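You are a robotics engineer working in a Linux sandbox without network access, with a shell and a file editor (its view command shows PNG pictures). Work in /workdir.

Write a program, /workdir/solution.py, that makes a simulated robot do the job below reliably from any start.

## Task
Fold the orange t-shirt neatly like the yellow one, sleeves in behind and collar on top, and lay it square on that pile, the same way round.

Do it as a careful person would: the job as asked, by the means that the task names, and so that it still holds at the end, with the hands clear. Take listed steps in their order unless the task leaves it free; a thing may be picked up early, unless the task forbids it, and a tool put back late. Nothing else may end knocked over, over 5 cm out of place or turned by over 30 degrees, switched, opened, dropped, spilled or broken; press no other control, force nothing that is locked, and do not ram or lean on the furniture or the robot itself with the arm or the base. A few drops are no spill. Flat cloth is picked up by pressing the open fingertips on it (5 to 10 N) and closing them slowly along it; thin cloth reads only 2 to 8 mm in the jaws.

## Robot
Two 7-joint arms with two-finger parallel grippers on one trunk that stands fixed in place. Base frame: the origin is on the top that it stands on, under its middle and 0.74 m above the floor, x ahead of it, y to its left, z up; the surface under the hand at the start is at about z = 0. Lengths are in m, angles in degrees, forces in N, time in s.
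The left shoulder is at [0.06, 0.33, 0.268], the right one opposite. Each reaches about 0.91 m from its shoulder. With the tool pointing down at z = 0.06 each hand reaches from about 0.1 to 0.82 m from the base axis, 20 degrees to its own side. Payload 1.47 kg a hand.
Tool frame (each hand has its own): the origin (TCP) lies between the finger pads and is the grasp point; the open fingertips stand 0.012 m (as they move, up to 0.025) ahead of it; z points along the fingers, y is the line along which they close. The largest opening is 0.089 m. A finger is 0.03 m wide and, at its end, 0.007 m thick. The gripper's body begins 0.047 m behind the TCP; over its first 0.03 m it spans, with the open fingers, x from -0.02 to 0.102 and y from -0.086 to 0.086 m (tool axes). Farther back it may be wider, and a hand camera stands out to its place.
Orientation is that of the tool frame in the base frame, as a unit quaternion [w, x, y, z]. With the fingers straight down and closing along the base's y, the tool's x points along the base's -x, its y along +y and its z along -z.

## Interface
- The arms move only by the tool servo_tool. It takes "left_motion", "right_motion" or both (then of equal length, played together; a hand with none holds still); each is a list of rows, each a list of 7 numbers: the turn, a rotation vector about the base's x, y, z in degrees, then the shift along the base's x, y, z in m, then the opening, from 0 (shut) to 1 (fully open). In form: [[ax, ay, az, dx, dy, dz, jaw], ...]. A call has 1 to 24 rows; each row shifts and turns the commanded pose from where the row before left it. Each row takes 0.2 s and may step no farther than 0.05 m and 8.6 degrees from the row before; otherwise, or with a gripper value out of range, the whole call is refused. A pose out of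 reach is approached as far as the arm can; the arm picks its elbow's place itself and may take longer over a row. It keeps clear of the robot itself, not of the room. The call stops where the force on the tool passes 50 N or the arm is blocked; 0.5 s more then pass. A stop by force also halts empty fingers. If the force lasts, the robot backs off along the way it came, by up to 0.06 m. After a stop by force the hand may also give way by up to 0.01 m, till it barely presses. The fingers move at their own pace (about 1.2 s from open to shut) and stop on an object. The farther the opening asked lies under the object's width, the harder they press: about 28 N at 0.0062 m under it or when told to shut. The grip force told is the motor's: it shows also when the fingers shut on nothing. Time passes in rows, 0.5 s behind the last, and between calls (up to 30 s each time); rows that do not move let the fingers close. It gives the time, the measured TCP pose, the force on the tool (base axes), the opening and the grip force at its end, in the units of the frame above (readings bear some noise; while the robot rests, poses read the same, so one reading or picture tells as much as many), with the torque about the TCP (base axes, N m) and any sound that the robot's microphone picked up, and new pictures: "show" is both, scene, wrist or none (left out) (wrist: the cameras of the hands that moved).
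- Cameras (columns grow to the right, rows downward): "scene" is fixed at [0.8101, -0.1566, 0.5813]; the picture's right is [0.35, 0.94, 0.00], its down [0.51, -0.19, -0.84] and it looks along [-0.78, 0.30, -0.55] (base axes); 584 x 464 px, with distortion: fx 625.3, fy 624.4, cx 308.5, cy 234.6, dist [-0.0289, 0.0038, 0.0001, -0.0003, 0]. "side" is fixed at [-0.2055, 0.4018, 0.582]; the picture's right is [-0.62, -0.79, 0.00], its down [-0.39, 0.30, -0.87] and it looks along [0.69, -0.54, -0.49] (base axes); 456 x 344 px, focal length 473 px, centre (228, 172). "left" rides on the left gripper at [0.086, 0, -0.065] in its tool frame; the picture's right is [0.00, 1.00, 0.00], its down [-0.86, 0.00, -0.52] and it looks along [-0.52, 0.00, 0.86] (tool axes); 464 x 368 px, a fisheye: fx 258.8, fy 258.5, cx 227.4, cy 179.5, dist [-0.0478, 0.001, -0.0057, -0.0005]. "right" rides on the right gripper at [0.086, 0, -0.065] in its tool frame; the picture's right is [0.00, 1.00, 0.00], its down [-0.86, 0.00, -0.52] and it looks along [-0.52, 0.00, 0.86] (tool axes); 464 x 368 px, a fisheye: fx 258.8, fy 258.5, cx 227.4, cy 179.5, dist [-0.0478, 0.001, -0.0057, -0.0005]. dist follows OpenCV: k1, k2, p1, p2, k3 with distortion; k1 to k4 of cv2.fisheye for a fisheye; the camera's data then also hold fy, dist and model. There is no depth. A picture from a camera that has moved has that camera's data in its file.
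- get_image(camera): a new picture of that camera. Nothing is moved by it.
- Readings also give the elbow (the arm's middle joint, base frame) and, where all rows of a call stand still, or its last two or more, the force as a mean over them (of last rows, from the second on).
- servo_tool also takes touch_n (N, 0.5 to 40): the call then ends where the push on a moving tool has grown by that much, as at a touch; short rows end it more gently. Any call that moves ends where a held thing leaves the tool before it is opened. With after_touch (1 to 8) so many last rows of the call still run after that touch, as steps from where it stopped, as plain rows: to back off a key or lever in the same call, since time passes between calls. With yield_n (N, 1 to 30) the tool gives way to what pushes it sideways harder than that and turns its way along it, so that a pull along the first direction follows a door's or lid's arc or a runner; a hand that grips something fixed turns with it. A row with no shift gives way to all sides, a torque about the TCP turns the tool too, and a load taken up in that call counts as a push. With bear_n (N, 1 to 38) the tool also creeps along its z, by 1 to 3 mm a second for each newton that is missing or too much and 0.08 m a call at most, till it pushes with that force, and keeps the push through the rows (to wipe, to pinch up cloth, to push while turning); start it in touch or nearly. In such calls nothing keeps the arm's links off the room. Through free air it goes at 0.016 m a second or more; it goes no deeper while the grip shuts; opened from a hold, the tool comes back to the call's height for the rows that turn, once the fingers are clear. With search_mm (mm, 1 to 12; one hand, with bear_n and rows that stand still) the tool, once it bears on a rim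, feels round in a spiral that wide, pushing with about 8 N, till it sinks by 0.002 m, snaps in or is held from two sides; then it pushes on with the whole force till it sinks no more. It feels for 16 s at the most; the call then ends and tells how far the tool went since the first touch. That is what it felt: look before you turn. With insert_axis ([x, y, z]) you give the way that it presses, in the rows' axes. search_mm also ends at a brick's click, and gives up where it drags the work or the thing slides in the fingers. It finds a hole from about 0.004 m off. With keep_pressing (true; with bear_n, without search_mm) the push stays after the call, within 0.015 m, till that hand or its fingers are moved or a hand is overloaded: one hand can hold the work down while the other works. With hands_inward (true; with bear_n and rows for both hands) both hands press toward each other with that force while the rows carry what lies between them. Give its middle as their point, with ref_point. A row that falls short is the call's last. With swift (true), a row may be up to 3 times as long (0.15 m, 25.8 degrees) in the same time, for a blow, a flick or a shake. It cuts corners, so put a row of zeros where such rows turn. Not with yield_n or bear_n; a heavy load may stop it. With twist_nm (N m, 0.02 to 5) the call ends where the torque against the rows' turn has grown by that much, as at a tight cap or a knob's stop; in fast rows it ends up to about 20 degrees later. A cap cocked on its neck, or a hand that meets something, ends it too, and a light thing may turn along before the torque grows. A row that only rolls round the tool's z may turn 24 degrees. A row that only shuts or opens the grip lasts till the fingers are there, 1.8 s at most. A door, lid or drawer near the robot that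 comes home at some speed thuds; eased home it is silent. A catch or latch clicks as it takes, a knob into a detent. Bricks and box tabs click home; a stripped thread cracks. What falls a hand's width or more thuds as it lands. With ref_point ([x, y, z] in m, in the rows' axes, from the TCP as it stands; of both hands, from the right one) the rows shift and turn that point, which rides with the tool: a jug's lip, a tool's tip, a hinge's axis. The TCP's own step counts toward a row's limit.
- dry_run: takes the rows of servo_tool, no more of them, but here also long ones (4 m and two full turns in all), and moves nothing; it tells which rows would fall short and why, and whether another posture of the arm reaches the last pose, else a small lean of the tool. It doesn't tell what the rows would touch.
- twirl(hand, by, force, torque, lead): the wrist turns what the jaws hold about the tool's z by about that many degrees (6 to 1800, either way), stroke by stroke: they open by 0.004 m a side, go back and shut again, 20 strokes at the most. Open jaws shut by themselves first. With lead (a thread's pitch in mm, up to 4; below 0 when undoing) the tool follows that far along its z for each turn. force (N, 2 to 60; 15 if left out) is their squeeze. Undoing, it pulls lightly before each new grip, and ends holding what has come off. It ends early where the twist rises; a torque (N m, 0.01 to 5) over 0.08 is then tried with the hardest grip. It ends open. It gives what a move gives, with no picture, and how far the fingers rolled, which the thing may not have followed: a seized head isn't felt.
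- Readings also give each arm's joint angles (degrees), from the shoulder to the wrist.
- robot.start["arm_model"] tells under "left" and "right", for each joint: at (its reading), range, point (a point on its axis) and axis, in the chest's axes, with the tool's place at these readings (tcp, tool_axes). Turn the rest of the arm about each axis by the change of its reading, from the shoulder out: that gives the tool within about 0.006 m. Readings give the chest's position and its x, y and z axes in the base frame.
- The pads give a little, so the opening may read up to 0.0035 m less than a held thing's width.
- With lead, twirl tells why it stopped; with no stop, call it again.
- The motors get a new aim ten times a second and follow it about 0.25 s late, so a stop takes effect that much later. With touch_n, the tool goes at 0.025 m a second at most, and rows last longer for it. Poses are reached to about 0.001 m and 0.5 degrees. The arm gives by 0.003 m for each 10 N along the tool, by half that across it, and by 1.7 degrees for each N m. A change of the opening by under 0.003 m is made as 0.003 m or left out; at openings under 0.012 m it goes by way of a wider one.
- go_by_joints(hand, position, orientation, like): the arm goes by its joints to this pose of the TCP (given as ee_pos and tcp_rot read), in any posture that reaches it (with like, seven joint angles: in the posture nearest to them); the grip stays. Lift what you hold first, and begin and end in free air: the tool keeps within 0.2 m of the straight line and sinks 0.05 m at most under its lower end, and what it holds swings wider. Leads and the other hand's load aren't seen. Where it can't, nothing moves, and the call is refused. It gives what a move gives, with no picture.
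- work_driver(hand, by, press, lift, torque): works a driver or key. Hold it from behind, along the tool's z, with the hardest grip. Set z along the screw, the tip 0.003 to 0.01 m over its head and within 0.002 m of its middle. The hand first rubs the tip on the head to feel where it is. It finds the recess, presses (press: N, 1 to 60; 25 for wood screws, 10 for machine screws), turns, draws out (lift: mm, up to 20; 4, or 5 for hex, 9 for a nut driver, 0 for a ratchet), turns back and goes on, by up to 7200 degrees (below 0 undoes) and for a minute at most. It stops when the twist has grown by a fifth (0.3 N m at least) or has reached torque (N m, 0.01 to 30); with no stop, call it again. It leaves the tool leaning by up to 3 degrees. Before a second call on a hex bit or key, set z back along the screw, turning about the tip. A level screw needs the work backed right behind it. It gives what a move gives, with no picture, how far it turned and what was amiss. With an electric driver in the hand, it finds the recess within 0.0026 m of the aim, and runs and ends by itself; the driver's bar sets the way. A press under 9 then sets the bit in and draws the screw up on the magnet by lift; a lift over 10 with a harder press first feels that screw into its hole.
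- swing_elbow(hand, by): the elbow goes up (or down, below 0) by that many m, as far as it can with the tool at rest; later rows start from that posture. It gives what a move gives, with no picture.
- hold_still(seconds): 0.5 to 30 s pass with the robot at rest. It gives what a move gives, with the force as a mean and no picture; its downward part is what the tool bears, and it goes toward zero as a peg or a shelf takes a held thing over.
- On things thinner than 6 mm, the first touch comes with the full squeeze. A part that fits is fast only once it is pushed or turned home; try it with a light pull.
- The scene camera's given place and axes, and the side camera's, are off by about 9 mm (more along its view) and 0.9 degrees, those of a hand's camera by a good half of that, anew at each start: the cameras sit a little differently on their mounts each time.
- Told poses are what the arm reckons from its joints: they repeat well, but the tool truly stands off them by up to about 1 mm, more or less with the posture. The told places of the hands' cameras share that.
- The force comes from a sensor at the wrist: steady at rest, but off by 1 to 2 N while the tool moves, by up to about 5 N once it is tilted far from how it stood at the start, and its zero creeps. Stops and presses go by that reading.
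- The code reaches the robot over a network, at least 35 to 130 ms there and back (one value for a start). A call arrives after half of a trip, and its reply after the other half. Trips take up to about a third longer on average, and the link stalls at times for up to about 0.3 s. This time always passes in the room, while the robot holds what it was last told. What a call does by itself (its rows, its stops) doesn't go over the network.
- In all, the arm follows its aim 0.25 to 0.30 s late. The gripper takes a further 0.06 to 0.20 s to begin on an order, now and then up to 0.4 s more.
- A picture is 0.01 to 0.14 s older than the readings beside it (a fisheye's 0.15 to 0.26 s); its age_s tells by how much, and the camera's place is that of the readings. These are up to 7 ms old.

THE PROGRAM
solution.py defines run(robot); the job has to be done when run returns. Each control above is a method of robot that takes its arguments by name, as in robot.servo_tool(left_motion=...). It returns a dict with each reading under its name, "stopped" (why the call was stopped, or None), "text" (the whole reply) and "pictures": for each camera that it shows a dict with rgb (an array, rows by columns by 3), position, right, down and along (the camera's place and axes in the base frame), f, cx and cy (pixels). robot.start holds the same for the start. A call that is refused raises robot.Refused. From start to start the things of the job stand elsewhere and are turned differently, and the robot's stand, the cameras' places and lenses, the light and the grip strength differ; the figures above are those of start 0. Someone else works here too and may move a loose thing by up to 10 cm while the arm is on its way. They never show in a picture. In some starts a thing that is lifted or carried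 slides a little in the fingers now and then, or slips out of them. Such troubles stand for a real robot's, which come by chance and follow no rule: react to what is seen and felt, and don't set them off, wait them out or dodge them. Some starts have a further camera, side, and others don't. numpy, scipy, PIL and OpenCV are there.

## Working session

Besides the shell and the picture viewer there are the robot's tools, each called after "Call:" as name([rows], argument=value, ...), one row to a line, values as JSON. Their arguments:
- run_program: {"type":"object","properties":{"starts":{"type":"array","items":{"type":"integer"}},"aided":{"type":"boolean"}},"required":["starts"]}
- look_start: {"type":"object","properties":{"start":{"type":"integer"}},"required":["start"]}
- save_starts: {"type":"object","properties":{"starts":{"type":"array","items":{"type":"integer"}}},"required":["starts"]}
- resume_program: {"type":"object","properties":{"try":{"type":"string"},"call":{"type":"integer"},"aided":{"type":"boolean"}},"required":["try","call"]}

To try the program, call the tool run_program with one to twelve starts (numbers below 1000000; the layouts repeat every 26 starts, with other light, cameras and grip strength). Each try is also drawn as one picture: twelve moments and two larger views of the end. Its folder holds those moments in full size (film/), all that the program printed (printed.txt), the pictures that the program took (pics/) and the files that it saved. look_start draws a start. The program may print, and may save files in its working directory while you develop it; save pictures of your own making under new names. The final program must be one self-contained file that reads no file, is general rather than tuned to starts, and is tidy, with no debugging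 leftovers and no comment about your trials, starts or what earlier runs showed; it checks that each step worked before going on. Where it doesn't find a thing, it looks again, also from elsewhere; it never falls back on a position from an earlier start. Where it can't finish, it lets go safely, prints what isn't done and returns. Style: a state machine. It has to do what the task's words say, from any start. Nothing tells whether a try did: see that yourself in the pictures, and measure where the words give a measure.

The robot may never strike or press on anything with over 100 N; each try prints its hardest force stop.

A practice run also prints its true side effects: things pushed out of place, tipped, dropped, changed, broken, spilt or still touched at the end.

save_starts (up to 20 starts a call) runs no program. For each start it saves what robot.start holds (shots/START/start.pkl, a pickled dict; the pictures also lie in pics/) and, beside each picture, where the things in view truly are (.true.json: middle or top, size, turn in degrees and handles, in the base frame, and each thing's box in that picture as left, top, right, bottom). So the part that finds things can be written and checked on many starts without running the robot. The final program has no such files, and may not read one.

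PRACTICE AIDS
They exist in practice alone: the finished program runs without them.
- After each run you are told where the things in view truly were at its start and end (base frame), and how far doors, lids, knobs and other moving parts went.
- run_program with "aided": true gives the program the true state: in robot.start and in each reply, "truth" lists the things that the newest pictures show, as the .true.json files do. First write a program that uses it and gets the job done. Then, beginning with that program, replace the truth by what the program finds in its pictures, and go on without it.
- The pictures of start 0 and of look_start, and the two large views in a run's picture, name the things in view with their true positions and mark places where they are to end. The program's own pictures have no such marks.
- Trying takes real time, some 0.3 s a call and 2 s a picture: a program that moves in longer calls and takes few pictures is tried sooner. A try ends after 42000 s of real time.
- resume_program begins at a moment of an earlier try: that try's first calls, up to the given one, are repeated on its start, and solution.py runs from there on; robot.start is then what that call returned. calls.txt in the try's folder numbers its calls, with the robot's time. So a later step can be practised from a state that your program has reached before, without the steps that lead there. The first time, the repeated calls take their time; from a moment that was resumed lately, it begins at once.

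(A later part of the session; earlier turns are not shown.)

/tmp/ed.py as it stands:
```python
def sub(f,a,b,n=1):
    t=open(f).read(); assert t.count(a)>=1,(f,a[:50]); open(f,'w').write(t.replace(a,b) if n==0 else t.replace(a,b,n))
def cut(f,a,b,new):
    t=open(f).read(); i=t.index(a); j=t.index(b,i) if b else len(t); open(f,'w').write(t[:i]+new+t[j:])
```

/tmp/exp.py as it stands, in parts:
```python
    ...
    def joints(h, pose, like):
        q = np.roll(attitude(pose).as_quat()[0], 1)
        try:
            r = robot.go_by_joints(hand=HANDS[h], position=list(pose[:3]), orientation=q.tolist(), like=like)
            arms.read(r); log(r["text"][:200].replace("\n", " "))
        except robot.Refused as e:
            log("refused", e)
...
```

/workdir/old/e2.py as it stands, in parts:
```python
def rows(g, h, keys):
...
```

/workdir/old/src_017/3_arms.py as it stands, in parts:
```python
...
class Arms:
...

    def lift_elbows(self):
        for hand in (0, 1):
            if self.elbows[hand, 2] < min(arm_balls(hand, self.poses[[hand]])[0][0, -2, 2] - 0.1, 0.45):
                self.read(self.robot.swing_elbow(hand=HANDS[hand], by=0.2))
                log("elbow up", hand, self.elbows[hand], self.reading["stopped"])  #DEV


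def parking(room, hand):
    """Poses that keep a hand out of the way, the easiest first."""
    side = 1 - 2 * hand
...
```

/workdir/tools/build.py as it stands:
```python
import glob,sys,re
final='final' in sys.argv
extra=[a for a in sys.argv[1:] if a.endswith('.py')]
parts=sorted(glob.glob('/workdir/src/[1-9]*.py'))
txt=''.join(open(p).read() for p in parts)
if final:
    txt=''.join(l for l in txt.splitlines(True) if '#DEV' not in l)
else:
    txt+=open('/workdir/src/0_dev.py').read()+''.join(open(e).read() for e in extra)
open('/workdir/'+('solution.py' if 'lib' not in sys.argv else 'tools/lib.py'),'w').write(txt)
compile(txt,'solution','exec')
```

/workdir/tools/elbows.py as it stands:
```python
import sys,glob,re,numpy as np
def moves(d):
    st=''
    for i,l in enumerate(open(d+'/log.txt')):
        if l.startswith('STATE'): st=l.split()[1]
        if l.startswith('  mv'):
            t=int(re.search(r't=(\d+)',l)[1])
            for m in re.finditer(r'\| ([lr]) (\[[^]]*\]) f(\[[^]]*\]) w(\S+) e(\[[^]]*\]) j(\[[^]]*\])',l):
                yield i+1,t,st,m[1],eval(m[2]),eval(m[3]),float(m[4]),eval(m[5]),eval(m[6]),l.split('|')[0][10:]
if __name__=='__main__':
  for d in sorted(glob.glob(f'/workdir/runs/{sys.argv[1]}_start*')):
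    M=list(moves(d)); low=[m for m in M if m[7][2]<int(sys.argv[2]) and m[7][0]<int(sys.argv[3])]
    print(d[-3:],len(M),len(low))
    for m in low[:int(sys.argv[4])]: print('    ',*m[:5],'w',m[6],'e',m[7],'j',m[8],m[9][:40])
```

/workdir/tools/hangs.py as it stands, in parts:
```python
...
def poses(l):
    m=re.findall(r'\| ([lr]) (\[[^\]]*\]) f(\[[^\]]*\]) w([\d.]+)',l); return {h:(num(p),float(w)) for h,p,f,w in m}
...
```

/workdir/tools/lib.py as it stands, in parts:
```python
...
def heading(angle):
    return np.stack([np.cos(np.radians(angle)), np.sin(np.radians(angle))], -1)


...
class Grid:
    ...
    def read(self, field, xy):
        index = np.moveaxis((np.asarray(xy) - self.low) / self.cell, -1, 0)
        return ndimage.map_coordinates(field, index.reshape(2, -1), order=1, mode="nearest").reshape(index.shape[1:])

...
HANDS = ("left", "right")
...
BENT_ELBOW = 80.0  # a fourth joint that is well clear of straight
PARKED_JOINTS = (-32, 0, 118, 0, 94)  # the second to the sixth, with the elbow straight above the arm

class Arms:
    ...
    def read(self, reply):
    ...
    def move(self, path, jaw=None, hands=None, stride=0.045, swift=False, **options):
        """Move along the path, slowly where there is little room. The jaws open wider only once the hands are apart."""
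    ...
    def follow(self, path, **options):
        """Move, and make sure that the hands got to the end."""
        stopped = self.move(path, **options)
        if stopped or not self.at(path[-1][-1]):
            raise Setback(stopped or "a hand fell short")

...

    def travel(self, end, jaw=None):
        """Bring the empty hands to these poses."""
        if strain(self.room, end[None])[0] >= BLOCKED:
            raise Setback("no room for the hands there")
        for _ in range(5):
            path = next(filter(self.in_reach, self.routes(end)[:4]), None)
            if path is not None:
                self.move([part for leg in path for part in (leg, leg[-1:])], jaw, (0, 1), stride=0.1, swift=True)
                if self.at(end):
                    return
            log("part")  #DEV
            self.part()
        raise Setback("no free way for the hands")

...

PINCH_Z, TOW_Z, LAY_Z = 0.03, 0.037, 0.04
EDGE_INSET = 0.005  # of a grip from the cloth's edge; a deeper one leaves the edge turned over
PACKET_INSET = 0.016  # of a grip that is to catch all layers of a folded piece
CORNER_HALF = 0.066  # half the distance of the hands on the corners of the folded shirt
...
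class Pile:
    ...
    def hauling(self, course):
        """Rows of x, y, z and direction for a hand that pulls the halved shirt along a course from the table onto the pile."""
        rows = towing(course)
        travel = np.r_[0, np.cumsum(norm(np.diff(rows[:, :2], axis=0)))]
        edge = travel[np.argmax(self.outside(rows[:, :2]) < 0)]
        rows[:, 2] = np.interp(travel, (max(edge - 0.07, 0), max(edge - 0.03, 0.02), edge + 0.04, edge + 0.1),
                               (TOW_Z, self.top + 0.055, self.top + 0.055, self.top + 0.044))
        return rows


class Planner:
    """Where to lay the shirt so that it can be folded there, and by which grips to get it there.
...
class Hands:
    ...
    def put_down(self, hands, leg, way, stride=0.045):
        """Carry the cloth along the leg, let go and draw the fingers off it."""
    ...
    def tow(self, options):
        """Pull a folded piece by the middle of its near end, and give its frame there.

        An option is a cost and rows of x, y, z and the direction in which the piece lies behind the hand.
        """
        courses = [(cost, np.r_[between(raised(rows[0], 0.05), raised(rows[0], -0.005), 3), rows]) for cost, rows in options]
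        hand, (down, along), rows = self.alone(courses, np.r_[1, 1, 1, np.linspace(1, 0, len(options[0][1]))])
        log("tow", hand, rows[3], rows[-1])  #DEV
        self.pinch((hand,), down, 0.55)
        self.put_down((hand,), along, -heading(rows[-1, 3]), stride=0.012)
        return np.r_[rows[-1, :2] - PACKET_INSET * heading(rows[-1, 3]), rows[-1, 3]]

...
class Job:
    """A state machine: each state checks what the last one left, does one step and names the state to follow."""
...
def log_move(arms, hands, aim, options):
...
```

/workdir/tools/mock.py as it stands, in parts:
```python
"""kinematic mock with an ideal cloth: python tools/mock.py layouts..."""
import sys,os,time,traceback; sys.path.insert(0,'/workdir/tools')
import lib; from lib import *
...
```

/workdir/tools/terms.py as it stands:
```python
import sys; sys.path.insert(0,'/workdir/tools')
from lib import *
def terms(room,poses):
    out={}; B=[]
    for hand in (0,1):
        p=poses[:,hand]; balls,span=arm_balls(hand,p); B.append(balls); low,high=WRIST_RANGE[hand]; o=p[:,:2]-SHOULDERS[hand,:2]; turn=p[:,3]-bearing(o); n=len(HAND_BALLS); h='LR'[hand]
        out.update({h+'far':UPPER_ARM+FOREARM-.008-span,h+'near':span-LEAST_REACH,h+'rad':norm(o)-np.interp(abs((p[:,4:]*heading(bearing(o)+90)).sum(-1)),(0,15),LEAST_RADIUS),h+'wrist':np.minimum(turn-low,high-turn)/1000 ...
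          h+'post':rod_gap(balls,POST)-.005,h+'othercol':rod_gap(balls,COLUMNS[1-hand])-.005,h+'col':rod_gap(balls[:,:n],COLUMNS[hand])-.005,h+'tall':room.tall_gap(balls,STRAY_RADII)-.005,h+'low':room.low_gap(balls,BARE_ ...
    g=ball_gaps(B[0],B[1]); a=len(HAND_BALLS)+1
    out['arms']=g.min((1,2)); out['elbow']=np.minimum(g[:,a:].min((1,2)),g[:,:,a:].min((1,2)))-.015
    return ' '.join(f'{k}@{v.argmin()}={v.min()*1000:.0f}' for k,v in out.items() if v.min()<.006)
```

```bash
cd /workdir; cat src/1_geometry.py | sed -n 1,90p; cat tools/ed.py; cat tools/mocks.sh; wc -l tools/mock.py
```

```text
"""Spread the crumpled orange t-shirt, fold it like the yellow one and lay it on that pile.

A pose of a hand is [x, y, z, yaw, tilt_x, tilt_y]: the fingers point down, turned by yaw (at 0 the
camera is toward -x), and then swing toward the tilt vector by its length. A frame on the table is
[x, y, direction]; places in it are given across (to the left) and along. Metres and degrees.
"""
import itertools

import cv2
import numpy as np
from scipy import ndimage, optimize
from scipy.spatial.transform import Rotation


class Setback(Exception):
    """A step did not work; the job goes on from a fresh look."""


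class OutOfReach(Setback):
    """The arms cannot make a move; nothing has been touched."""


# ------------------------------------------------------------------------------------ geometry

def norm(v):
    return np.linalg.norm(v, axis=-1)


def unit(v):
    return v / (norm(v)[..., None] + 1e-12)


def heading(angle):
    return np.stack([np.cos(np.radians(angle)), np.sin(np.radians(angle))], -1)


def bearing(v):
    return np.degrees(np.arctan2(v[..., 1], v[..., 0]))


def wrap(angle, middle=0.0):
    return (angle - middle + 180) % 360 - 180 + middle


def between(a, b, count):
    return np.linspace(np.asarray(a, float), np.asarray(b, float), count)


def portions(rows, most):
    return np.array_split(rows, len(rows) // most + 1)


def raised(pose, by):
    return pose + np.eye(pose.shape[-1])[2] * by


def on_table(frame, across, along):
    frame = np.asarray(frame, float)
    return (frame[..., :2] + np.asarray(across)[..., None] * heading(frame[..., 2] + 90)
            + np.asarray(along)[..., None] * heading(frame[..., 2]))


def in_frame(frame, xy):
    frame = np.asarray(frame, float)
    offset = xy - frame[..., :2]
    return (offset * heading(frame[..., 2] + 90)).sum(-1), (offset * heading(frame[..., 2])).sum(-1)


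class Grid:
    """A raster over a part of the table, x down its rows and y along its columns."""

    def __init__(self, low, high, cell):
        self.low, self.cell = np.asarray(low, float), cell
        self.xy = np.stack(np.meshgrid(*(np.arange(a, b, cell) for a, b in zip(low, high)), indexing="ij"), -1)

    def read(self, field, xy):
        index = np.moveaxis((np.asarray(xy) - self.low) / self.cell, -1, 0)
        return ndimage.map_coordinates(field, index.reshape(2, -1), order=1, mode="nearest").reshape(index.shape[1:])

    def distance(self, mask):
        """Distance to the mask, below zero inside it."""
        outside, inside = (cv2.distanceTransform(m.astype(np.uint8), cv2.DIST_L2, cv2.DIST_MASK_PRECISE)
                           for m in (~mask, mask))
        return np.clip(np.where(mask, 0.5 - inside, outside - 0.5) * self.cell, -1, 1)

    def grown(self, mask, by):
        return self.distance(mask) < by

    def opened(self, mask, by):
        return self.grown(self.grown(mask, -by), by) & mask
def _p(f): return f if '/' in f else f'/workdir/src/{f}.py'
def sub(f,a,b,n=1):
    f=_p(f); t=open(f).read(); assert t.count(a)>=1,(f,a[:50]); open(f,'w').write(t.replace(a,b) if n==0 else t.replace(a,b,n))
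def cut(f,a,b,new):
    f=_p(f); t=open(f).read(); i=t.index(a); j=t.index(b,i) if b else len(t); open(f,'w').write(t[:i]+new+t[j:])
#!/bin/bash
cd /workdir; export OMP_NUM_THREADS=1 OPENBLAS_NUM_THREADS=1
echo "$@" | tr ' ' '\n' | xargs -P2 -n1 python tools/mock.py 2>&1 | grep -v '^Not done' | tail -n 40 | cut -c1-500
135 tools/mock.py
```

```bash
cd /workdir; python tools/elbows.py '03[12]' 42 -3 6 | cut -c1-170
```

```text
234 193 0
235 899 13
     47 135 spread l [61, 116, 436, 131, 1, -11] w 4.8 e [-12, 11, 35] j [-49, -85, 9, 114, 41, 153, -62]   
     48 136 spread l [43, 107, 436, 134, 2, -14] w 4.8 e [-12, 10, 34] j [-51, -87, 5, 114, 42, 157, -58]   
     49 140 spread l [22, 129, 436, 134, 2, -14] w 4.8 e [-14, 12, 34] j [-47, -87, 3, 114, 38, 157, -59]  stopped in row 14 (left hand): the forc
     50 140 spread l [24, 127, 437, 134, 2, -14] w 4.8 e [-14, 12, 34] j [-47, -86, 3, 114, 38, 157, -58]   
     75 199 spread l [66, 201, 437, 117, 1, 10] w 4.0 e [-18, 18, 37] j [-29, -80, 19, 114, 16, 139, -76]   
     76 200 spread l [-6, 149, 437, 136, 9, -7] w 4.0 e [-16, 14, 32] j [-40, -90, 2, 110, 30, 153, -55]   
236 397 3
     73 174 spread r [147, -145, 496, 166, 11, 7] w 1.9 e [-12, -14, 40] j [-45, -72, 14, 106, 38, 135, 4]   
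     74 177 spread r [128, -141, 496, 166, 11, 7] w 1.9 e [-13, -14, 40] j [-43, -74, 13, 106, 38, 137, 5]  stopped in row 10 (left hand): the forc
     75 178 spread r [130, -141, 496, 166, 11, 7] w 1.9 e [-13, -14, 40] j [-43, -74, 13, 105, 38, 137, 5]   
237 336 0
238 1120 2
     318 661 fold_side r [93, -153, 145, 154, 15, -10] w 36.0 e [-16, -49, 38] j [44, -74, 52, 168, 32, 82, 83]   swift 
     571 1194 stack r [417, -379, 108, 354, 31, 32] w 30.8 e [-9, -57, 36] j [47, -70, -96, 160, -59, 30, -168] 4  
239 279 0
240 684 0
241 265 2
     47 124 spread r [91, -109, 438, 210, 4, -2] w 4.4 e [-19, -24, 41] j [-15, -71, 28, 112, 32, 128, -13]  stopped in row 15 (right hand): the for
     48 125 spread r [94, -108, 438, 210, 3, -2] w 4.4 e [-19, -24, 41] j [-15, -70, 28, 112, 32, 128, -13]   
242 198 1
     74 181 spread r [151, -139, 496, 165, 8, 7] w 2.4 e [-11, -13, 41] j [-46, -70, 16, 104, 39, 137, 5]  stopped in row 11 (left hand): the forc
243 198 4
     74 173 spread r [76, -70, 495, 156, 1, 29] w 3.2 e [-20, -28, 41] j [-8, -71, 15, 118, 52, 120, 53]   
     75 174 spread r [68, -68, 496, 152, 1, 31] w 3.2 e [-20, -28, 40] j [-8, -73, 14, 119, 54, 121, 58]   
     76 177 spread r [55, -62, 496, 152, 1, 31] w 3.2 e [-20, -28, 40] j [-8, -74, 14, 119, 55, 121, 60]  stopped in row 9 (left hand): the force
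     77 177 spread r [56, -63, 495, 152, 1, 31] w 3.2 e [-20, -28, 40] j [-8, -74, 14, 119, 55, 121, 60]   
244 486 1
     457 846 inspect r [297, -496, 403, 155, 36, -45] w 88.7 e [-11, -9, 33] j [-51, -87, 20, 165, 13, 43, -19]   
245 1351 0
246 721 1
     305 688 inspect l [300, 498, 357, 163, 24, 36] w 88.4 e [-13, 14, 40] j [-43, -74, 15, 161, -1, 52, -50]   
247 278 2
     223 409 fold_side r [24, -179, 306, 156, 16, -15] w 36.0 e [-16, -49, 39] j [43, -73, 38, 140, 16, 112, 85]   swift 
     256 486 halve r [53, -98, 275, 232, -2, -3] w 35.6 e [-20, -39, 40] j [21, -72, 39, 143, 36, 104, -9]   swift 
248 781 6
     182 370 spread r [59, -104, 436, 211, -4, -3] w 4.1 e [-18, -22, 41] j [-19, -71, 28, 108, 34, 138, -14]   
     226 468 spread l [34, 114, 232, 118, -2, 6] w 35.7 e [-17, 45, 41] j [35, -68, 40, 151, 35, 97, -9]   swift 
     425 897 spread r [125, -113, 437, 221, 3, 23] w 3.7 e [-20, -31, 41] j [-2, -72, 15, 128, 40, 112, -19]   touch_n 
     426 900 spread r [106, -135, 437, 221, 3, 23] w 3.7 e [-21, -31, 39] j [-1, -75, 12, 129, 38, 115, -19]   touch_n 
     565 1219 spread r [149, -157, 263, 101, 2, -14] w 35.7 e [-20, -32, 41] j [5, -70, 40, 146, 24, 101, 104] 9  swift 
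     569 1233 spread l [-2, 230, 498, 175, -1, 0] w 4.1 e [-17, 21, 41] j [-26, -72, 7, 100, 13, 152, -17] 3  
250 868 0
252 1219 8
     47 132 spread r [180, -113, 438, 200, 4, 2] w 5.5 e [-12, -13, 39] j [-44, -74, 26, 112, 40, 131, -27]   
     48 133 spread r [180, -98, 439, 195, 6, 4] w 5.5 e [-12, -12, 39] j [-44, -75, 26, 112, 43, 131, -20]   
     49 138 spread r [145, -109, 439, 195, 6, 4] w 5.5 e [-14, -14, 38] j [-40, -78, 22, 113, 40, 133, -19]  stopped in row 17 (right hand): the for
     50 138 spread r [148, -109, 439, 195, 6, 4] w 5.5 e [-14, -14, 38] j [-40, -78, 22, 113, 41, 133, -19]   
     52 140 spread r [154, -113, 401, 195, 5, 3] w 5.5 e [-15, -13, 35] j [-40, -82, 25, 121, 41, 130, -21]  stopped in row 3 (right hand): the arm 
     556 1109 spread r [147, -107, 436, 195, 2, 1] w 3.5 e [-15, -18, 41] j [-29, -70, 28, 112, 36, 128, -10] 9 stopped in row 12 (left hand): the for
255 1380 6
     482 906 spread l [40, 199, 498, 105, 3, 16] w 2.3 e [-16, 19, 40] j [-28, -72, 20, 97, 9, 145, -87]   
     483 907 spread l [37, 208, 499, 105, 3, 16] w 2.3 e [-17, 19, 41] j [-27, -72, 19, 98, 8, 145, -88]   touch_n 
     855 1348 spread l [71, 218, 438, 113, -3, 19] w 3.6 e [-19, 22, 39] j [-19, -74, 25, 114, 8, 137, -72] 8  
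     856 1349 spread l [29, 196, 437, 119, 5, 12] w 3.6 e [-20, 22, 35] j [-20, -83, 20, 112, 15, 140, -65] 9  
     1075 1824 spread l [30, 193, 438, 120, 4, 15] w 3.3 e [-20, 22, 36] j [-19, -81, 23, 111, 13, 141, -63] 4  
     1439 2626 spread l [40, 180, 437, 120, 5, 10] w 2.6 e [-20, 24, 37] j [-14, -79, 22, 113, 19, 137, -54] 6  
256 1219 0
257 195 2
     74 183 spread l [63, 143, 498, 222, 3, -16] w 3.5 e [-11, 12, 40] j [-50, -73, 4, 104, 40, 155, 28]   
     75 185 spread l [54, 136, 498, 222, 3, -16] w 3.5 e [-11, 12, 40] j [-50, -74, 3, 103, 41, 156, 29]   touch_n 
258 225 2
     100 238 spread r [53, -34, 493, 153, -3, 34] w 4.1 e [-20, -29, 40] j [-6, -73, 17, 120, 60, 118, 63]   
     101 239 spread r [51, -34, 493, 153, -3, 34] w 4.1 e [-20, -29, 40] j [-5, -73, 17, 120, 60, 118, 63]   touch_n 
259 226 2
     98 234 spread r [58, -38, 494, 151, -3, 35] w 3.2 e [-20, -31, 41] j [0, -72, 17, 122, 58, 113, 66]   
     99 235 spread r [51, -34, 494, 151, -2, 35] w 3.2 e [-20, -31, 40] j [0, -72, 17, 122, 58, 113, 67]   touch_n 
264 1244 2
     643 1211 inspect r [300, -501, 403, 182, 38, -26] w 88.8 e [-13, -14, 40] j [-44, -74, 4, 156, 11, 52, -46] 1  
     994 1835 inspect r [279, -496, 386, 141, 11, -40] w 88.8 e [-8, -11, 41] j [-52, -72, 23, 151, -3, 64, 1] 5  
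270 1302 6
     937 1922 spread l [101, 196, 439, 144, -5, 14] w 2.4 e [-13, 13, 38] j [-42, -78, 24, 112, 14, 140, -60] 2  
     938 1924 spread l [72, 121, 438, 165, 1, -4] w 2.4 e [-12, 11, 35] j [-48, -83, 14, 110, 36, 150, -30] 4  
     1204 2403 fold_side l [263, 423, 104, 53, -12, -16] w 35.2 e [-11, 55, 39] j [42, -69, -73, 155, -47, 85, -112] 3  swift 
     1205 2404 fold_side l [263, 424, 82, 53, -12, -16] w 35.2 e [-10, 55, 39] j [42, -68, -78, 156, -50, 82, -112] 4  swift 
     1206 2407 fold_side l [263, 423, 32, 53, -13, -17] w 35.2 e [-8, 56, 38] j [48, -66, -90, 156, -58, 76, -113] 7  touch_n 
     1207 2418 fold_side l [262, 422, 30, 53, -13, -18] w 2.9 e [-8, 56, 38] j [48, -66, -91, 156, -59, 75, -113] 8  bear_n 
```

```bash
cd /workdir; sed -n 40,47p runs/032_start252/log.txt | cut -c1-260; sed -n '/ 12[0-9]\.\| 13[0-9]\./p' runs/032_start252/calls.txt | head -20 | cut -c1-150; python tools/build.py lib; python /tmp/b255.py 2>&1 | cut -c1-220
```

```text
  mv t=107  swift | l [306, 502, 400, 215, 0, 0] f[0, 0, 0] w88.4 e[-3, 27, 54] j[-34, -32, 0, 118, 0, 94, 0] | r [305, -502, 400, 145, 0, 0] f[0, 0, 0] w88.4 e[-4, -27, 54] j[-31, -32, -2, 118, -2, 94, 2]
  mv t=109  joints | l [306, 502, 400, 289, 0, 0] f[0, 0, 0] w88.4 e[-3, 27, 54] j[-35, -32, 0, 118, 0, 95, 74]
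  mv t=112  joints | r [306, -502, 400, 261, 0, 0] f[0, 0, 0] w88.4 e[-3, -26, 54] j[-36, -32, 1, 118, 0, 94, -117]
hang tips pick [ 0.078 -0.109  0.268 -0.247] start [ 0.294 -0.067  0.4   15.     0.125] end [ 0.388 -0.415  0.04  15.     0.125] (0, 1)
  mv t=118  swift | l [78, -108, 82, 166, -21, 5] f[0, -1, 1] w35.1 e[16, 23, 53] j[27, 22, 54, 127, 3, 48, 64] | r [268, -247, 82, 318, -24, 21] f[0, 0, 0] w35.1 e[4, -31, 56] j[-11, -14, 13, 159, 28, 63, -156]
  mv t=120  touch_n | l [79, -109, 33, 169, -19, 4] f[0, 0, 1] w35.1 e[18, 21, 51] j[33, 27, 47, 129, -2, 39, 69] | r [269, -247, 33, 319, -19, 16] f[0, 0, 0] w35.1 e[7, -31, 57] j[-8, -9, 17, 164, 30, 45, -156]
  mv t=127  bear_n | l [78, -110, 31, 169, -19, 4] f[1, 0, 8] w3.5 e[18, 20, 51] j[34, 28, 47, 129, -3, 39, 70] | r [268, -246, 30, 319, -18, 16] f[-1, 0, 6] w5.5 e[7, -32, 56] j[-8, -9, 17, 164, 30, 44, -156]
  mv t=132  | l [398, -28, 439, 21, -9, -9] f[-1, 0, 0] w3.2 e[14, 28, 55] j[26, 8, 16, 73, 10, 100, -115] | r [180, -113, 438, 200, 4, 2] f[0, 0, 0] w5.5 e[-12, -13, 39] j[-44, -74, 26, 112, 40, 131, -27]
69 120.3 s servo_tool
70 127.0 s servo_tool
71 132.5 s servo_tool
72 133.4 s servo_tool
73 137.5 s servo_tool
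74 138.4 s servo_tool
75 138.7 s dry_run
76 139.8 s servo_tool
pile [  0.26   0.54 -75.63]
direct [900. 900. 900. 900. 900. 900. 900. 900. 900.   7.   7. 900.  13. 900. 900. 900.]
landings [ 95. 105. 509.  61.  98.  56.  59. 893.  52.   0.   0.  65.   6. 893. 893. 893.]
[(1, (1, 0)), (1, (1, 1)), (1, (1, 2)), (1, (0, 0)), (1, (0, 2)), (1, (-1, 0)), (1, (-1, 1)), (1, (-1, 2)), (-1, (1, 0)), (-1, (1, 1)), (-1, (1, 2)), (-1, (0, 0)), (-1, (0, 2)), (-1, (-1, 0)), (-1, (-1, 1)), (-1, (-1, 2)
packet [ 0.39  0.21 12.7 ] [96.14]
 picks [  1.   2. 900.   4. 900. 900. 900. 900. 900. 900. 900. 900. 900. 900. 900. 900.]
   berth [  0.33   0.21 224.37] (1, (0, 0)) 33 4 bear 103 134 -> 2 leg 2 arms@6=1
   berth [  0.4    0.21 209.37] (1, (1, 0)) 67 1 bear 103 119 -> 8 leg 2 Lwrist@1=0
   berth [  0.61   0.21 119.37] (1, (1, 1)) 77 2 bear 103 29 -> 3 leg 2 
packet [ 0.29  0.03 61.7 ] [18.12]
 picks [900. 900. 900.  12. 900.   6.   6. 900. 900.  18.  18. 900.  18. 900. 900. 900.]
   direct [  0.26   0.54 -75.63] (-1, (1, 2)) 7 18 bear -28 14 -> 122 leg 0 Ltall@0=-5
   direct [  0.26   0.54 -75.63] (-1, (1, 1)) 7 18 bear -28 14 -> 122 leg 0 Ltall@0=-5
   berth [  0.33   0.21 239.37] (1, (-1, 0)) 28 6 bear 152 149 -> 3 leg 2 Rtall@3=2 arms@5=2
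   berth [  0.3    0.18 -15.63] (-1, (1, 1)) 17 18 bear -28 74 -> 122 leg 0 Ltall@0=-5
   berth [  0.4    0.21 239.37] (1, (-1, 1)) 31 6 bear 152 149 -> 103 leg 1 Rtall@12=-5
packet [ 0.13 -0.09 56.7 ] [15.35]
 picks [900. 900. 900. 123. 900. 900. 900. 900. 900.  15.  18. 900. 160. 900. 900. 900.]
   direct [  0.26   0.54 -75.63] (-1, (1, 1)) 7 15 bear -33 14 -> 117 leg 0 Ltall@0=3 Rpost@2=-2
   direct [  0.26   0.54 -75.63] (-1, (1, 2)) 7 18 bear -33 14 -> 120 leg 0 Ltall@2=3 Rpost@2=-2
   berth [  0.3    0.18 -15.63] (-1, (1, 1)) 17 15 bear -33 74 -> 117 leg 0 Ltall@0=3 Rpost@2=-2
   berth [  0.3    0.25 -45.63] (-1, (1, 1)) 20 15 bear -33 44 -> 117 leg 0 Ltall@0=3 Rpost@2=-2
   berth [  0.3    0.25 -45.63] (-1, (1, 2)) 26 18 bear -33 44 -> 120 leg 0 Ltall@2=3 Rpost@2=-2
   berth [  0.3    0.25 -60.63] (-1, (1, 1)) 23 15 bear -33 29 -> 117 leg 0 Ltall@0=3 Rpost@2=-2
   berth [  0.3    0.25 -60.63] (-1, (1, 2)) 29 18 bear -33 29 -> 120 leg 0 Ltall@2=3 Rpost@2=-2
```

```bash
cd /workdir; for d in runs/03[12]_start*; do grep -h -B3 '^verdict' $d/log.txt | grep '^result\|^verdict' | paste - - | sed -e 's/verdict.*\[/ V[/' -e 's/  */ /g' -e "s/^result/${d: -3}/" | cut -c1-230; done
```

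```text
234 [0.006 0.001] 0.5 0.184 0.207 0.984 [0.013 0.006 0.003 0.01 ] beyond [-0.009 0.01 0.001 -0.001] motif -0.005 0.026 astray 0.0	 V[0.71 0.6 0.43 0.74 0.33 0. 0.33 0. ]
235 [-0.004 0.011] 4.5 0.169 0.195 1.026 [0.017 0.002 0.009 0.019] beyond [-0.003 -0.001 -0.001 0.011] motif 0.027 0.016 astray 0.0	 V[0.81 0.56 0.48 1.37 0.9 0. 1.35 0. ]
235 [-0.003 0.007] 3.0 0.187 0.206 0.988 [0.016 0.006 0.002 0.005] beyond [ 0.002 0.007 -0.004 0.002] motif 0.006 0.031 astray 0.0	 V[0.53 0.27 0.46 0.89 0.6 0. 0.39 0. ]
236 [-0.009 -0. ] 6.5 0.165 0.204 0.996 [0.013 0.003 0.003 0.006] beyond [-0.002 -0.003 0.004 -0.009] motif 0.003 0.023 astray 0.0	 V[0.31 0.57 0.56 0.61 1.3 0. 0.29 0. ]
236 [-0.007 -0.002] 4.5 0.17 0.213 0.993 [0.009 0.003 0.003 0.009] beyond [-0. -0.001 0.007 -0.007] motif 0.002 0.033 astray 0.0	 V[0.48 0.57 0.39 0.62 0.9 0. 0.41 0. ]
237 [-0.002 -0.001] 0.5 0.165 0.21 0.993 [0.009 0.006 0.002 0.005] beyond [-0.009 -0.008 0.003 -0.007] motif -0.004 0.033 astray 0.0	 V[0.19 0.44 0.71 0.42 0.14 0. 0.42 0. ]
238 [0.02 0.013] -10.0 0.185 0.204 0.975 [0.01 0.008 0.015 0.004] beyond [ 0.002 -0. 0.002 0.011] motif -0.004 0.004 astray 0.0	 V[0.78 0.45 0.51 1.07 2. 0. 0.19 0. ]
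238 [0.034 0.019] -15.0 0.195 0.203 0.939 [0.007 0.007 0.018 0.014] beyond [0.015 0.009 0.007 0.023] motif -0.018 0.007 astray 0.003	 V[1.66 0.42 1.55 1.3 3. 0. 0.88 0.12]
239 [0.007 0.003] 2.5 0.184 0.21 0.998 [0.009 0.005 0.004 0.004] beyond [-0.01 0.014 -0.001 -0.011] motif -0.003 0.026 astray 0.0	 V[0.97 0.55 0.52 0.35 0.5 0. 0.32 0. ]
240 [-0.017 0.011] 7.5 0.171 0.187 1.004 [0.014 0.004 0.011 0.005] beyond [-0.011 -0.008 0.004 0.006] motif 0.004 0.014 astray 0.0	 V[0.41 0.71 0.35 0.78 1.5 0. 0.2 0. ]
240 [-0.025 -0.006] 9.0 0.162 0.213 0.979 [0.006 0.007 0.011 0.004] beyond [-0.008 -0.011 0.007 0.009] motif 0.006 0.023 astray 0.0	 V[0.65 0.59 0.08 0.76 1.8 0. 0.29 0. ]
240 [-0.012 0.007] 0.5 0.164 0.207 0.984 [0.008 0.009 0.01 0.004] beyond [-0.001 -0.014 0.001 0.003] motif 0.009 0.01 astray 0.0	 V[0.24 0.89 0.53 0.7 0.32 0. 0.47 0. ]
241 [-0.003 -0.001] 4.0 0.172 0.224 0.994 [0.01 0.005 0.004 0.009] beyond [ 0.009 0.003 0.003 -0.009] motif 0.012 0.041 astray 0.0	 V[0.63 0.69 0.55 0.64 0.8 0. 0.59 0. ]
242 [-0.001 -0.001] 3.0 0.186 0.215 0.984 [0.012 0.004 0.003 0.007] beyond [-0.006 0.011 0.004 -0.005] motif 0.002 0.034 astray 0.0	 V[0.76 0.43 0.25 0.54 0.6 0. 0.42 0. ]
243 [-0.003 0.012] 0.0 0.168 0.198 0.996 [0.01 0.003 0.006 0.006] beyond [-0.003 -0.008 -0.007 0. ] motif 0.0 0.006 astray 0.0	 V[0.01 0.49 0.47 0.45 0.08 0. 0.08 0. ]
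244 [-0.004 -0.004] -7.5 0.171 0.208 0.972 [0.007 0.009 0.003 0.004] beyond [-0.01 -0.024 0.013 0.016] motif -0.003 0.023 astray 0.052	 V[1.16 1.27 0.36 0.64 1.5 0. 0.28 2.08]
245 [ 0.009 -0.003] -0.5 0.189 0.211 1.012 [0.013 0.012 0.003 0.019] beyond [-0.011 0.017 0.005 0.009] motif 0.005 0.025 astray 0.0	 V[1.2 0.68 1.23 1.35 0.1 0. 0.31 0. ]
245 [ 0.012 -0.001] -2.5 0.173 0.217 1.003 [0.009 0.005 0.004 0.007] beyond [-0.009 -0. 0.003 -0.008] motif 0.002 0.03 astray 0.0	 V[0.25 0.55 0.4 0.48 0.5 0. 0.38 0. ]
246 [ 0.004 -0.002] -0.5 0.164 0.2 0.996 [0.006 0.005 0.003 0.014] beyond [-0.025 -0.005 0.005 -0.001] motif -0.001 0.025 astray 0.0	 V[0.35 1.14 0.96 0.99 0.09 0. 0.32 0. ]
246 [0.012 0.006] 1.0 0.177 0.201 0.999 [0.012 0.008 0.006 0.002] beyond [-0.009 0.017 -0.001 -0.018] motif -0.002 0.011 astray 0.0	 V[1.19 0.83 0.49 0.6 0.17 0. 0.13 0. ]
246 [0.01 0.003] -2.5 0.168 0.21 1.002 [0.016 0.01 0.006 0.006] beyond [ 0.004 0.002 0.001 -0.009] motif -0.018 0.034 astray 0.0	 V[0.32 0.55 0.34 0.83 0.42 0. 0.91 0. ]
247 [0.001 0.006] 3.5 0.186 0.194 0.997 [0.009 0.006 0.006 0.007] beyond [-0.009 0.012 0.003 -0.004] motif -0.02 0.009 astray 0.0	 V[0.87 0.53 0.39 0.47 0.58 0. 0.98 0. ]
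248 [0.004 0.012] -1.5 0.173 0.203 1.002 [0.008 0.005 0.015 0.005] beyond [-0.008 -0.007 0.004 -0.008] motif 0.002 0.01 astray 0.0	 V[0.32 0.43 0.71 1.08 0.25 0. 0.12 0. ]
250 [0. 0.004] -0.5 0.196 0.225 0.977 [0.01 0.009 0.003 0.009] beyond [ 0.014 0.01 -0.001 0.013] motif -0.013 0.04 astray 0.0	 V[1.01 0.09 1.11 0.67 0.47 0. 0.64 0. ]
250 [0.005 0.01 ] -2.0 0.183 0.199 0.99 [0.006 0.004 0.005 0.007] beyond [-0.011 0.001 -0.008 0.003] motif -0.003 0.007 astray 0.0	 V[0.22 0.48 0.9 0.52 0.33 0. 0.15 0. ]
252 [0.003 0.006] 0.0 0.194 0.186 0.991 [0.014 0.003 0.005 0.007] beyond [-0.018 0.01 -0.002 0.008] motif -0.01 0.005 astray 0.0	 V[0.71 1.08 0.93 0.75 0.17 0. 0.49 0. ]
252 [0.009 0.003] -0.5 0.183 0.193 0.969 [0.014 0.006 0.005 0.002] beyond [-0.014 0.013 -0. -0.008] motif -0.006 0.023 astray 0.0	 V[0.95 0.88 0.65 0.72 0.62 0. 0.28 0. ]
257 [-0.007 0.004] 3.0 0.19 0.219 0.991 [0.01 0.003 0.002 0.006] beyond [ 0.007 0.002 -0.001 0.007] motif 0.006 0.028 astray 0.0	 V[0.52 0.03 0.42 0.46 0.5 0. 0.35 0. ]
258 [-0.003 0.011] 4.0 0.168 0.2 0.996 [0.009 0.006 0.006 0.004] beyond [-0.005 0.003 -0.006 -0.012] motif 0.005 0.008 astray 0.0	 V[0.2 0.56 0.53 0.43 0.67 0. 0.26 0. ]
259 [-0.002 0.001] 0.5 0.169 0.219 0.974 [0.01 0.003 0.003 0.005] beyond [-0.001 -0.009 0.001 -0.006] motif -0.007 0.026 astray 0.0	 V[0.04 0.39 0.71 0.44 0.52 0. 0.37 0. ]
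264 [-0.001 -0.005] -8.0 0.187 0.215 0.993 [0.012 0.003 0.005 0.005] beyond [-0.01 -0.008 0.015 0.023] motif 0.006 0.033 astray 0.043	 V[1.65 0.54 0.71 0.54 1.33 0. 0.42 1.73]
264 [-0. -0.007] 10.0 0.173 0.245 0.968 [0.003 0.009 0.016 0.005] beyond [ 0.012 0.019 0.029 -0.017] motif 0.023 0.023 astray 0.0	 V[2.04 0.82 1.95 1.17 1.67 0. 1.16 0. ]
264 [ 0.003 -0.005] 10.5 0.194 0.225 0.946 [0.005 0.005 0.017 0.005] beyond [-0.001 0.036 0.026 -0.008] motif -0.005 0.016 astray 0.0	 V[2.54 0.45 1.3 1.21 1.75 0. 0.24 0. ]
264 [ 0.013 -0.001] 8.0 0.182 0.229 0.988 [0.007 0.005 0.018 0.018] beyond [ 0.009 0.033 0.022 -0.021] motif 0.004 0.021 astray 0.0	 V[2.36 1.61 1.48 1.27 1.33 0. 0.26 0. ]
270 [ 0.005 -0.009] 3.5 0.158 0.203 0.969 [0.012 0.003 0.007 0.006] beyond [-0.024 0. 0.014 -0.016] motif 0.006 0.029 astray 0.0	 V[1.02 1.2 0.74 0.56 0.62 0. 0.36 0. ]
270 [0.002 0.003] 0.0 0.187 0.215 0.994 [0.009 0.005 0.003 0.015] beyond [-0. 0.005 -0.001 0.011] motif -0.001 0.033 astray 0.0	 V[0.82 0.07 0.79 1.11 0.12 0. 0.41 0. ]
270 [-0.001 0.003] 2.5 0.19 0.24 0.969 [0.009 0.005 0.006 0.002] beyond [ 0.026 0.009 0.002 -0.001] motif -0.016 0.047 astray 0.0	 V[1.87 0.06 1.36 0.42 0.62 0. 0.81 0. ]
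```

```bash
cd /workdir; cp -r src old/src_033; cat > /tmp/e1.py <<'EOF'
import sys; sys.path.insert(0,'/workdir/tools')
from ed import *
# haul
cut('6_plan','        rows[:, 2] = np.interp(travel, (max(edge - 0.07, 0)','        return rows\n\n\nclass Planner','''        marks = np.maximum.accumulate([max(edge - 0.08, 0), max(edge - 0.03, 0.02), edge + 0.04, travel[-1] - 0.05, travel[-1]])
        rows[:, 2] = np.interp(travel, marks, (TOW_Z, self.top + 0.06, self.top + HAUL_Z, self.top + HAUL_Z, self.top + 0.042))
''')
sub('6_plan','PINCH_Z, TOW_Z, LAY_Z = 0.03, 0.037, 0.04\n','PINCH_Z, TOW_Z, LAY_Z = 0.03, 0.037, 0.04\nHAUL_Z = 0.085  # over the pile; cloth that is drawn low and slowly across it takes the top shirt along\n')
sub('8_hands','''        self.put_down((hand,), along, -heading(rows[-1, 3]), stride=0.012)
''','''        aloft = rows[4:, 2] > TOW_Z + 0.001
        climb = np.argmax(aloft)
        if climb:
            self.arms.follow([along[:climb]], hands=(hand,), stride=0.012)
        self.put_down((hand,), along[climb:], -heading(rows[-1, 3]), stride=0.036 if aloft.any() else 0.012)
''')
sub('8_hands','"""Pull a folded piece by the middle of its near end, and give its frame there.','"""Pull a folded piece by the middle of its near end, slowly on the table and briskly off it; give its frame there.')
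# elbows
sub('3_arms','''    def travel(self, end, jaw=None):''','''    def lift_elbows(self):
        """Swing up an elbow that has sunk behind its shoulder, where the room is not mapped."""
        for hand in (0, 1):
            x, _, z = self.elbows[hand]
            if x < 0 and z < LOWEST_ELBOW:
                self.read(self.robot.swing_elbow(hand=HANDS[hand], by=LOWEST_ELBOW + 0.05 - z))
                log_move(self, [hand], self.poses, ["elbow"])  #DEV

    def travel(self, end, jaw=None):''')
sub('3_arms','PARKED_JOINTS =','LOWEST_ELBOW = 0.43\nPARKED_JOINTS =')
EOF
python /tmp/e1.py; cat > old/x34.py <<'EOF'


def run(robot):
    j = Job(robot); a = j.arms
    print(a.elbows.round(2).tolist(), a.joints.round().tolist(), a.poses.round(3).tolist())
    for by in (0.09, 0.05):
        try:
            r = robot.swing_elbow(hand="right", by=by); a.read(r); print(r["text"][:150].replace("\n", " | "))
        except robot.Refused as e:
            print("refused", e)
        print(a.time, a.elbows[1].round(2).tolist(), a.joints[1].round().tolist(), a.poses[1].round(3).tolist(), a.widths)
    try:
        r = robot.swing_elbow(hand="left", by=0.1); a.read(r); print(r["text"][:150].replace("\n", " | "), a.elbows[0], a.time)
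    except robot.Refused as e:
        print("refused", e)
    for _ in range(2):
        low = a.poses.copy(); low[:, 2] -= 0.06; low[:, 1] -= 0.03
        print(a.move([low[None]]), a.elbows[1].round(2).tolist(), a.joints[1].round().tolist(), (a.poses - low)[1].round(3).tolist())
EOF
python tools/build.py old/x34.py
```

```text
(no output)
```

Call:
resume_program(try="032_start252", call=72)

```text
start 252: the program ran to its end; ended at 141 s after 5 calls; force stops 0; side effects: guest tee is still touched; picture: runs/034_start252/film.png
truly, at the start (base frame, m): orange t-shirt middle [0.191, -0.154, 0.026], its own corners (two of the hem, then the upper outer ends) [[0.172, -0.155, 0.001], [0.226, -0.194, 0.001], [0.261, -0.218, 0.005], [0.101, -0.114, 0.001]], the middle of its top edge [0.238, -0.259, 0.001], 24% lying open; folded yellow t-shirt middle [0.367, 0.118, 0.031], turned 101.0 degrees; folded white t-shirt middle [0.356, 0.106, 0.01], turned 98.0 degrees
truly, at the end (base frame, m): orange t-shirt middle [0.214, -0.141, 0.115], its own corners (two of the hem, then the upper outer ends) [[0.26, -0.135, 0.002], [0.142, -0.106, 0.002], [0.176, -0.186, 0.1], [0.157, -0.086, 0.035]], the middle of its top edge [0.178, -0.154, 0.269], 12% lying open; folded yellow t-shirt middle [0.367, 0.118, 0.031], turned 101.0 degrees; folded white t-shirt middle [0.356, 0.106, 0.01], turned 98.0 degrees
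[[0.15, 0.27, 0.55], [-0.12, -0.12, 0.39]] [[26.0, 11.0, 17.0, 70.0, 9.0, 101.0, -120.0], [-44.0, -75.0, 26.0, 112.0, 43.0, 131.0, -20.0]] [[0.407, -0.033, 0.439, 15.136, -8.847, -8.354], [0.18, -0.098, 0.439, 195.204, 5.699, 4.117]]
time_s: 135.0 | left_ee_pos: [0.4072, -0.0333, 0.4388] | left_tcp_rot: [-0.086, -0.132, 0.986, -0.061] | left_contact_force: [-0.6, 0.1, -0.4] | left_wrist_to
135.0 [-0.15, -0.31, 0.47] [1.0, -55.0, 27.0, 117.0, 25.0, 106.0, 12.0] [0.18, -0.099, 0.439, 195.204, 5.828, 4.018] [0.0032 0.0055]
time_s: 136.8 | left_ee_pos: [0.4072, -0.0332, 0.4388] | left_tcp_rot: [-0.086, -0.132, 0.986, -0.061] | left_contact_force: [-0.6, 0.1, -0.6] | left_wrist_to
136.8 [-0.03, -0.46, 0.52] [57.0, -42.0, 4.0, 119.0, -0.0, 97.0, 46.0] [0.18, -0.099, 0.439, 195.091, 5.848, 3.899] [0.0032 0.0055]
time_s: 137.8 | left_ee_pos: [0.4072, -0.0332, 0.4388] | left_tcp_rot: [-0.086, -0.132, 0.986, -0.061] | left_contact_force: [-0.6, 0.0, -0.4] | left_wrist_to [0.148  0.27   0.5459] 137.8
None [-0.05, -0.5, 0.49] [58.0, -52.0, 2.0, 134.0, -1.0, 91.0, 44.0] [0.0, 0.001, -0.0, 0.0, 0.0, 0.0]
None [-0.06, -0.53, 0.46] [58.0, -61.0, 0.0, 147.0, -3.0, 87.0, 43.0] [-0.0, -0.001, 0.0, 0.0, 0.0, 0.0]
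```

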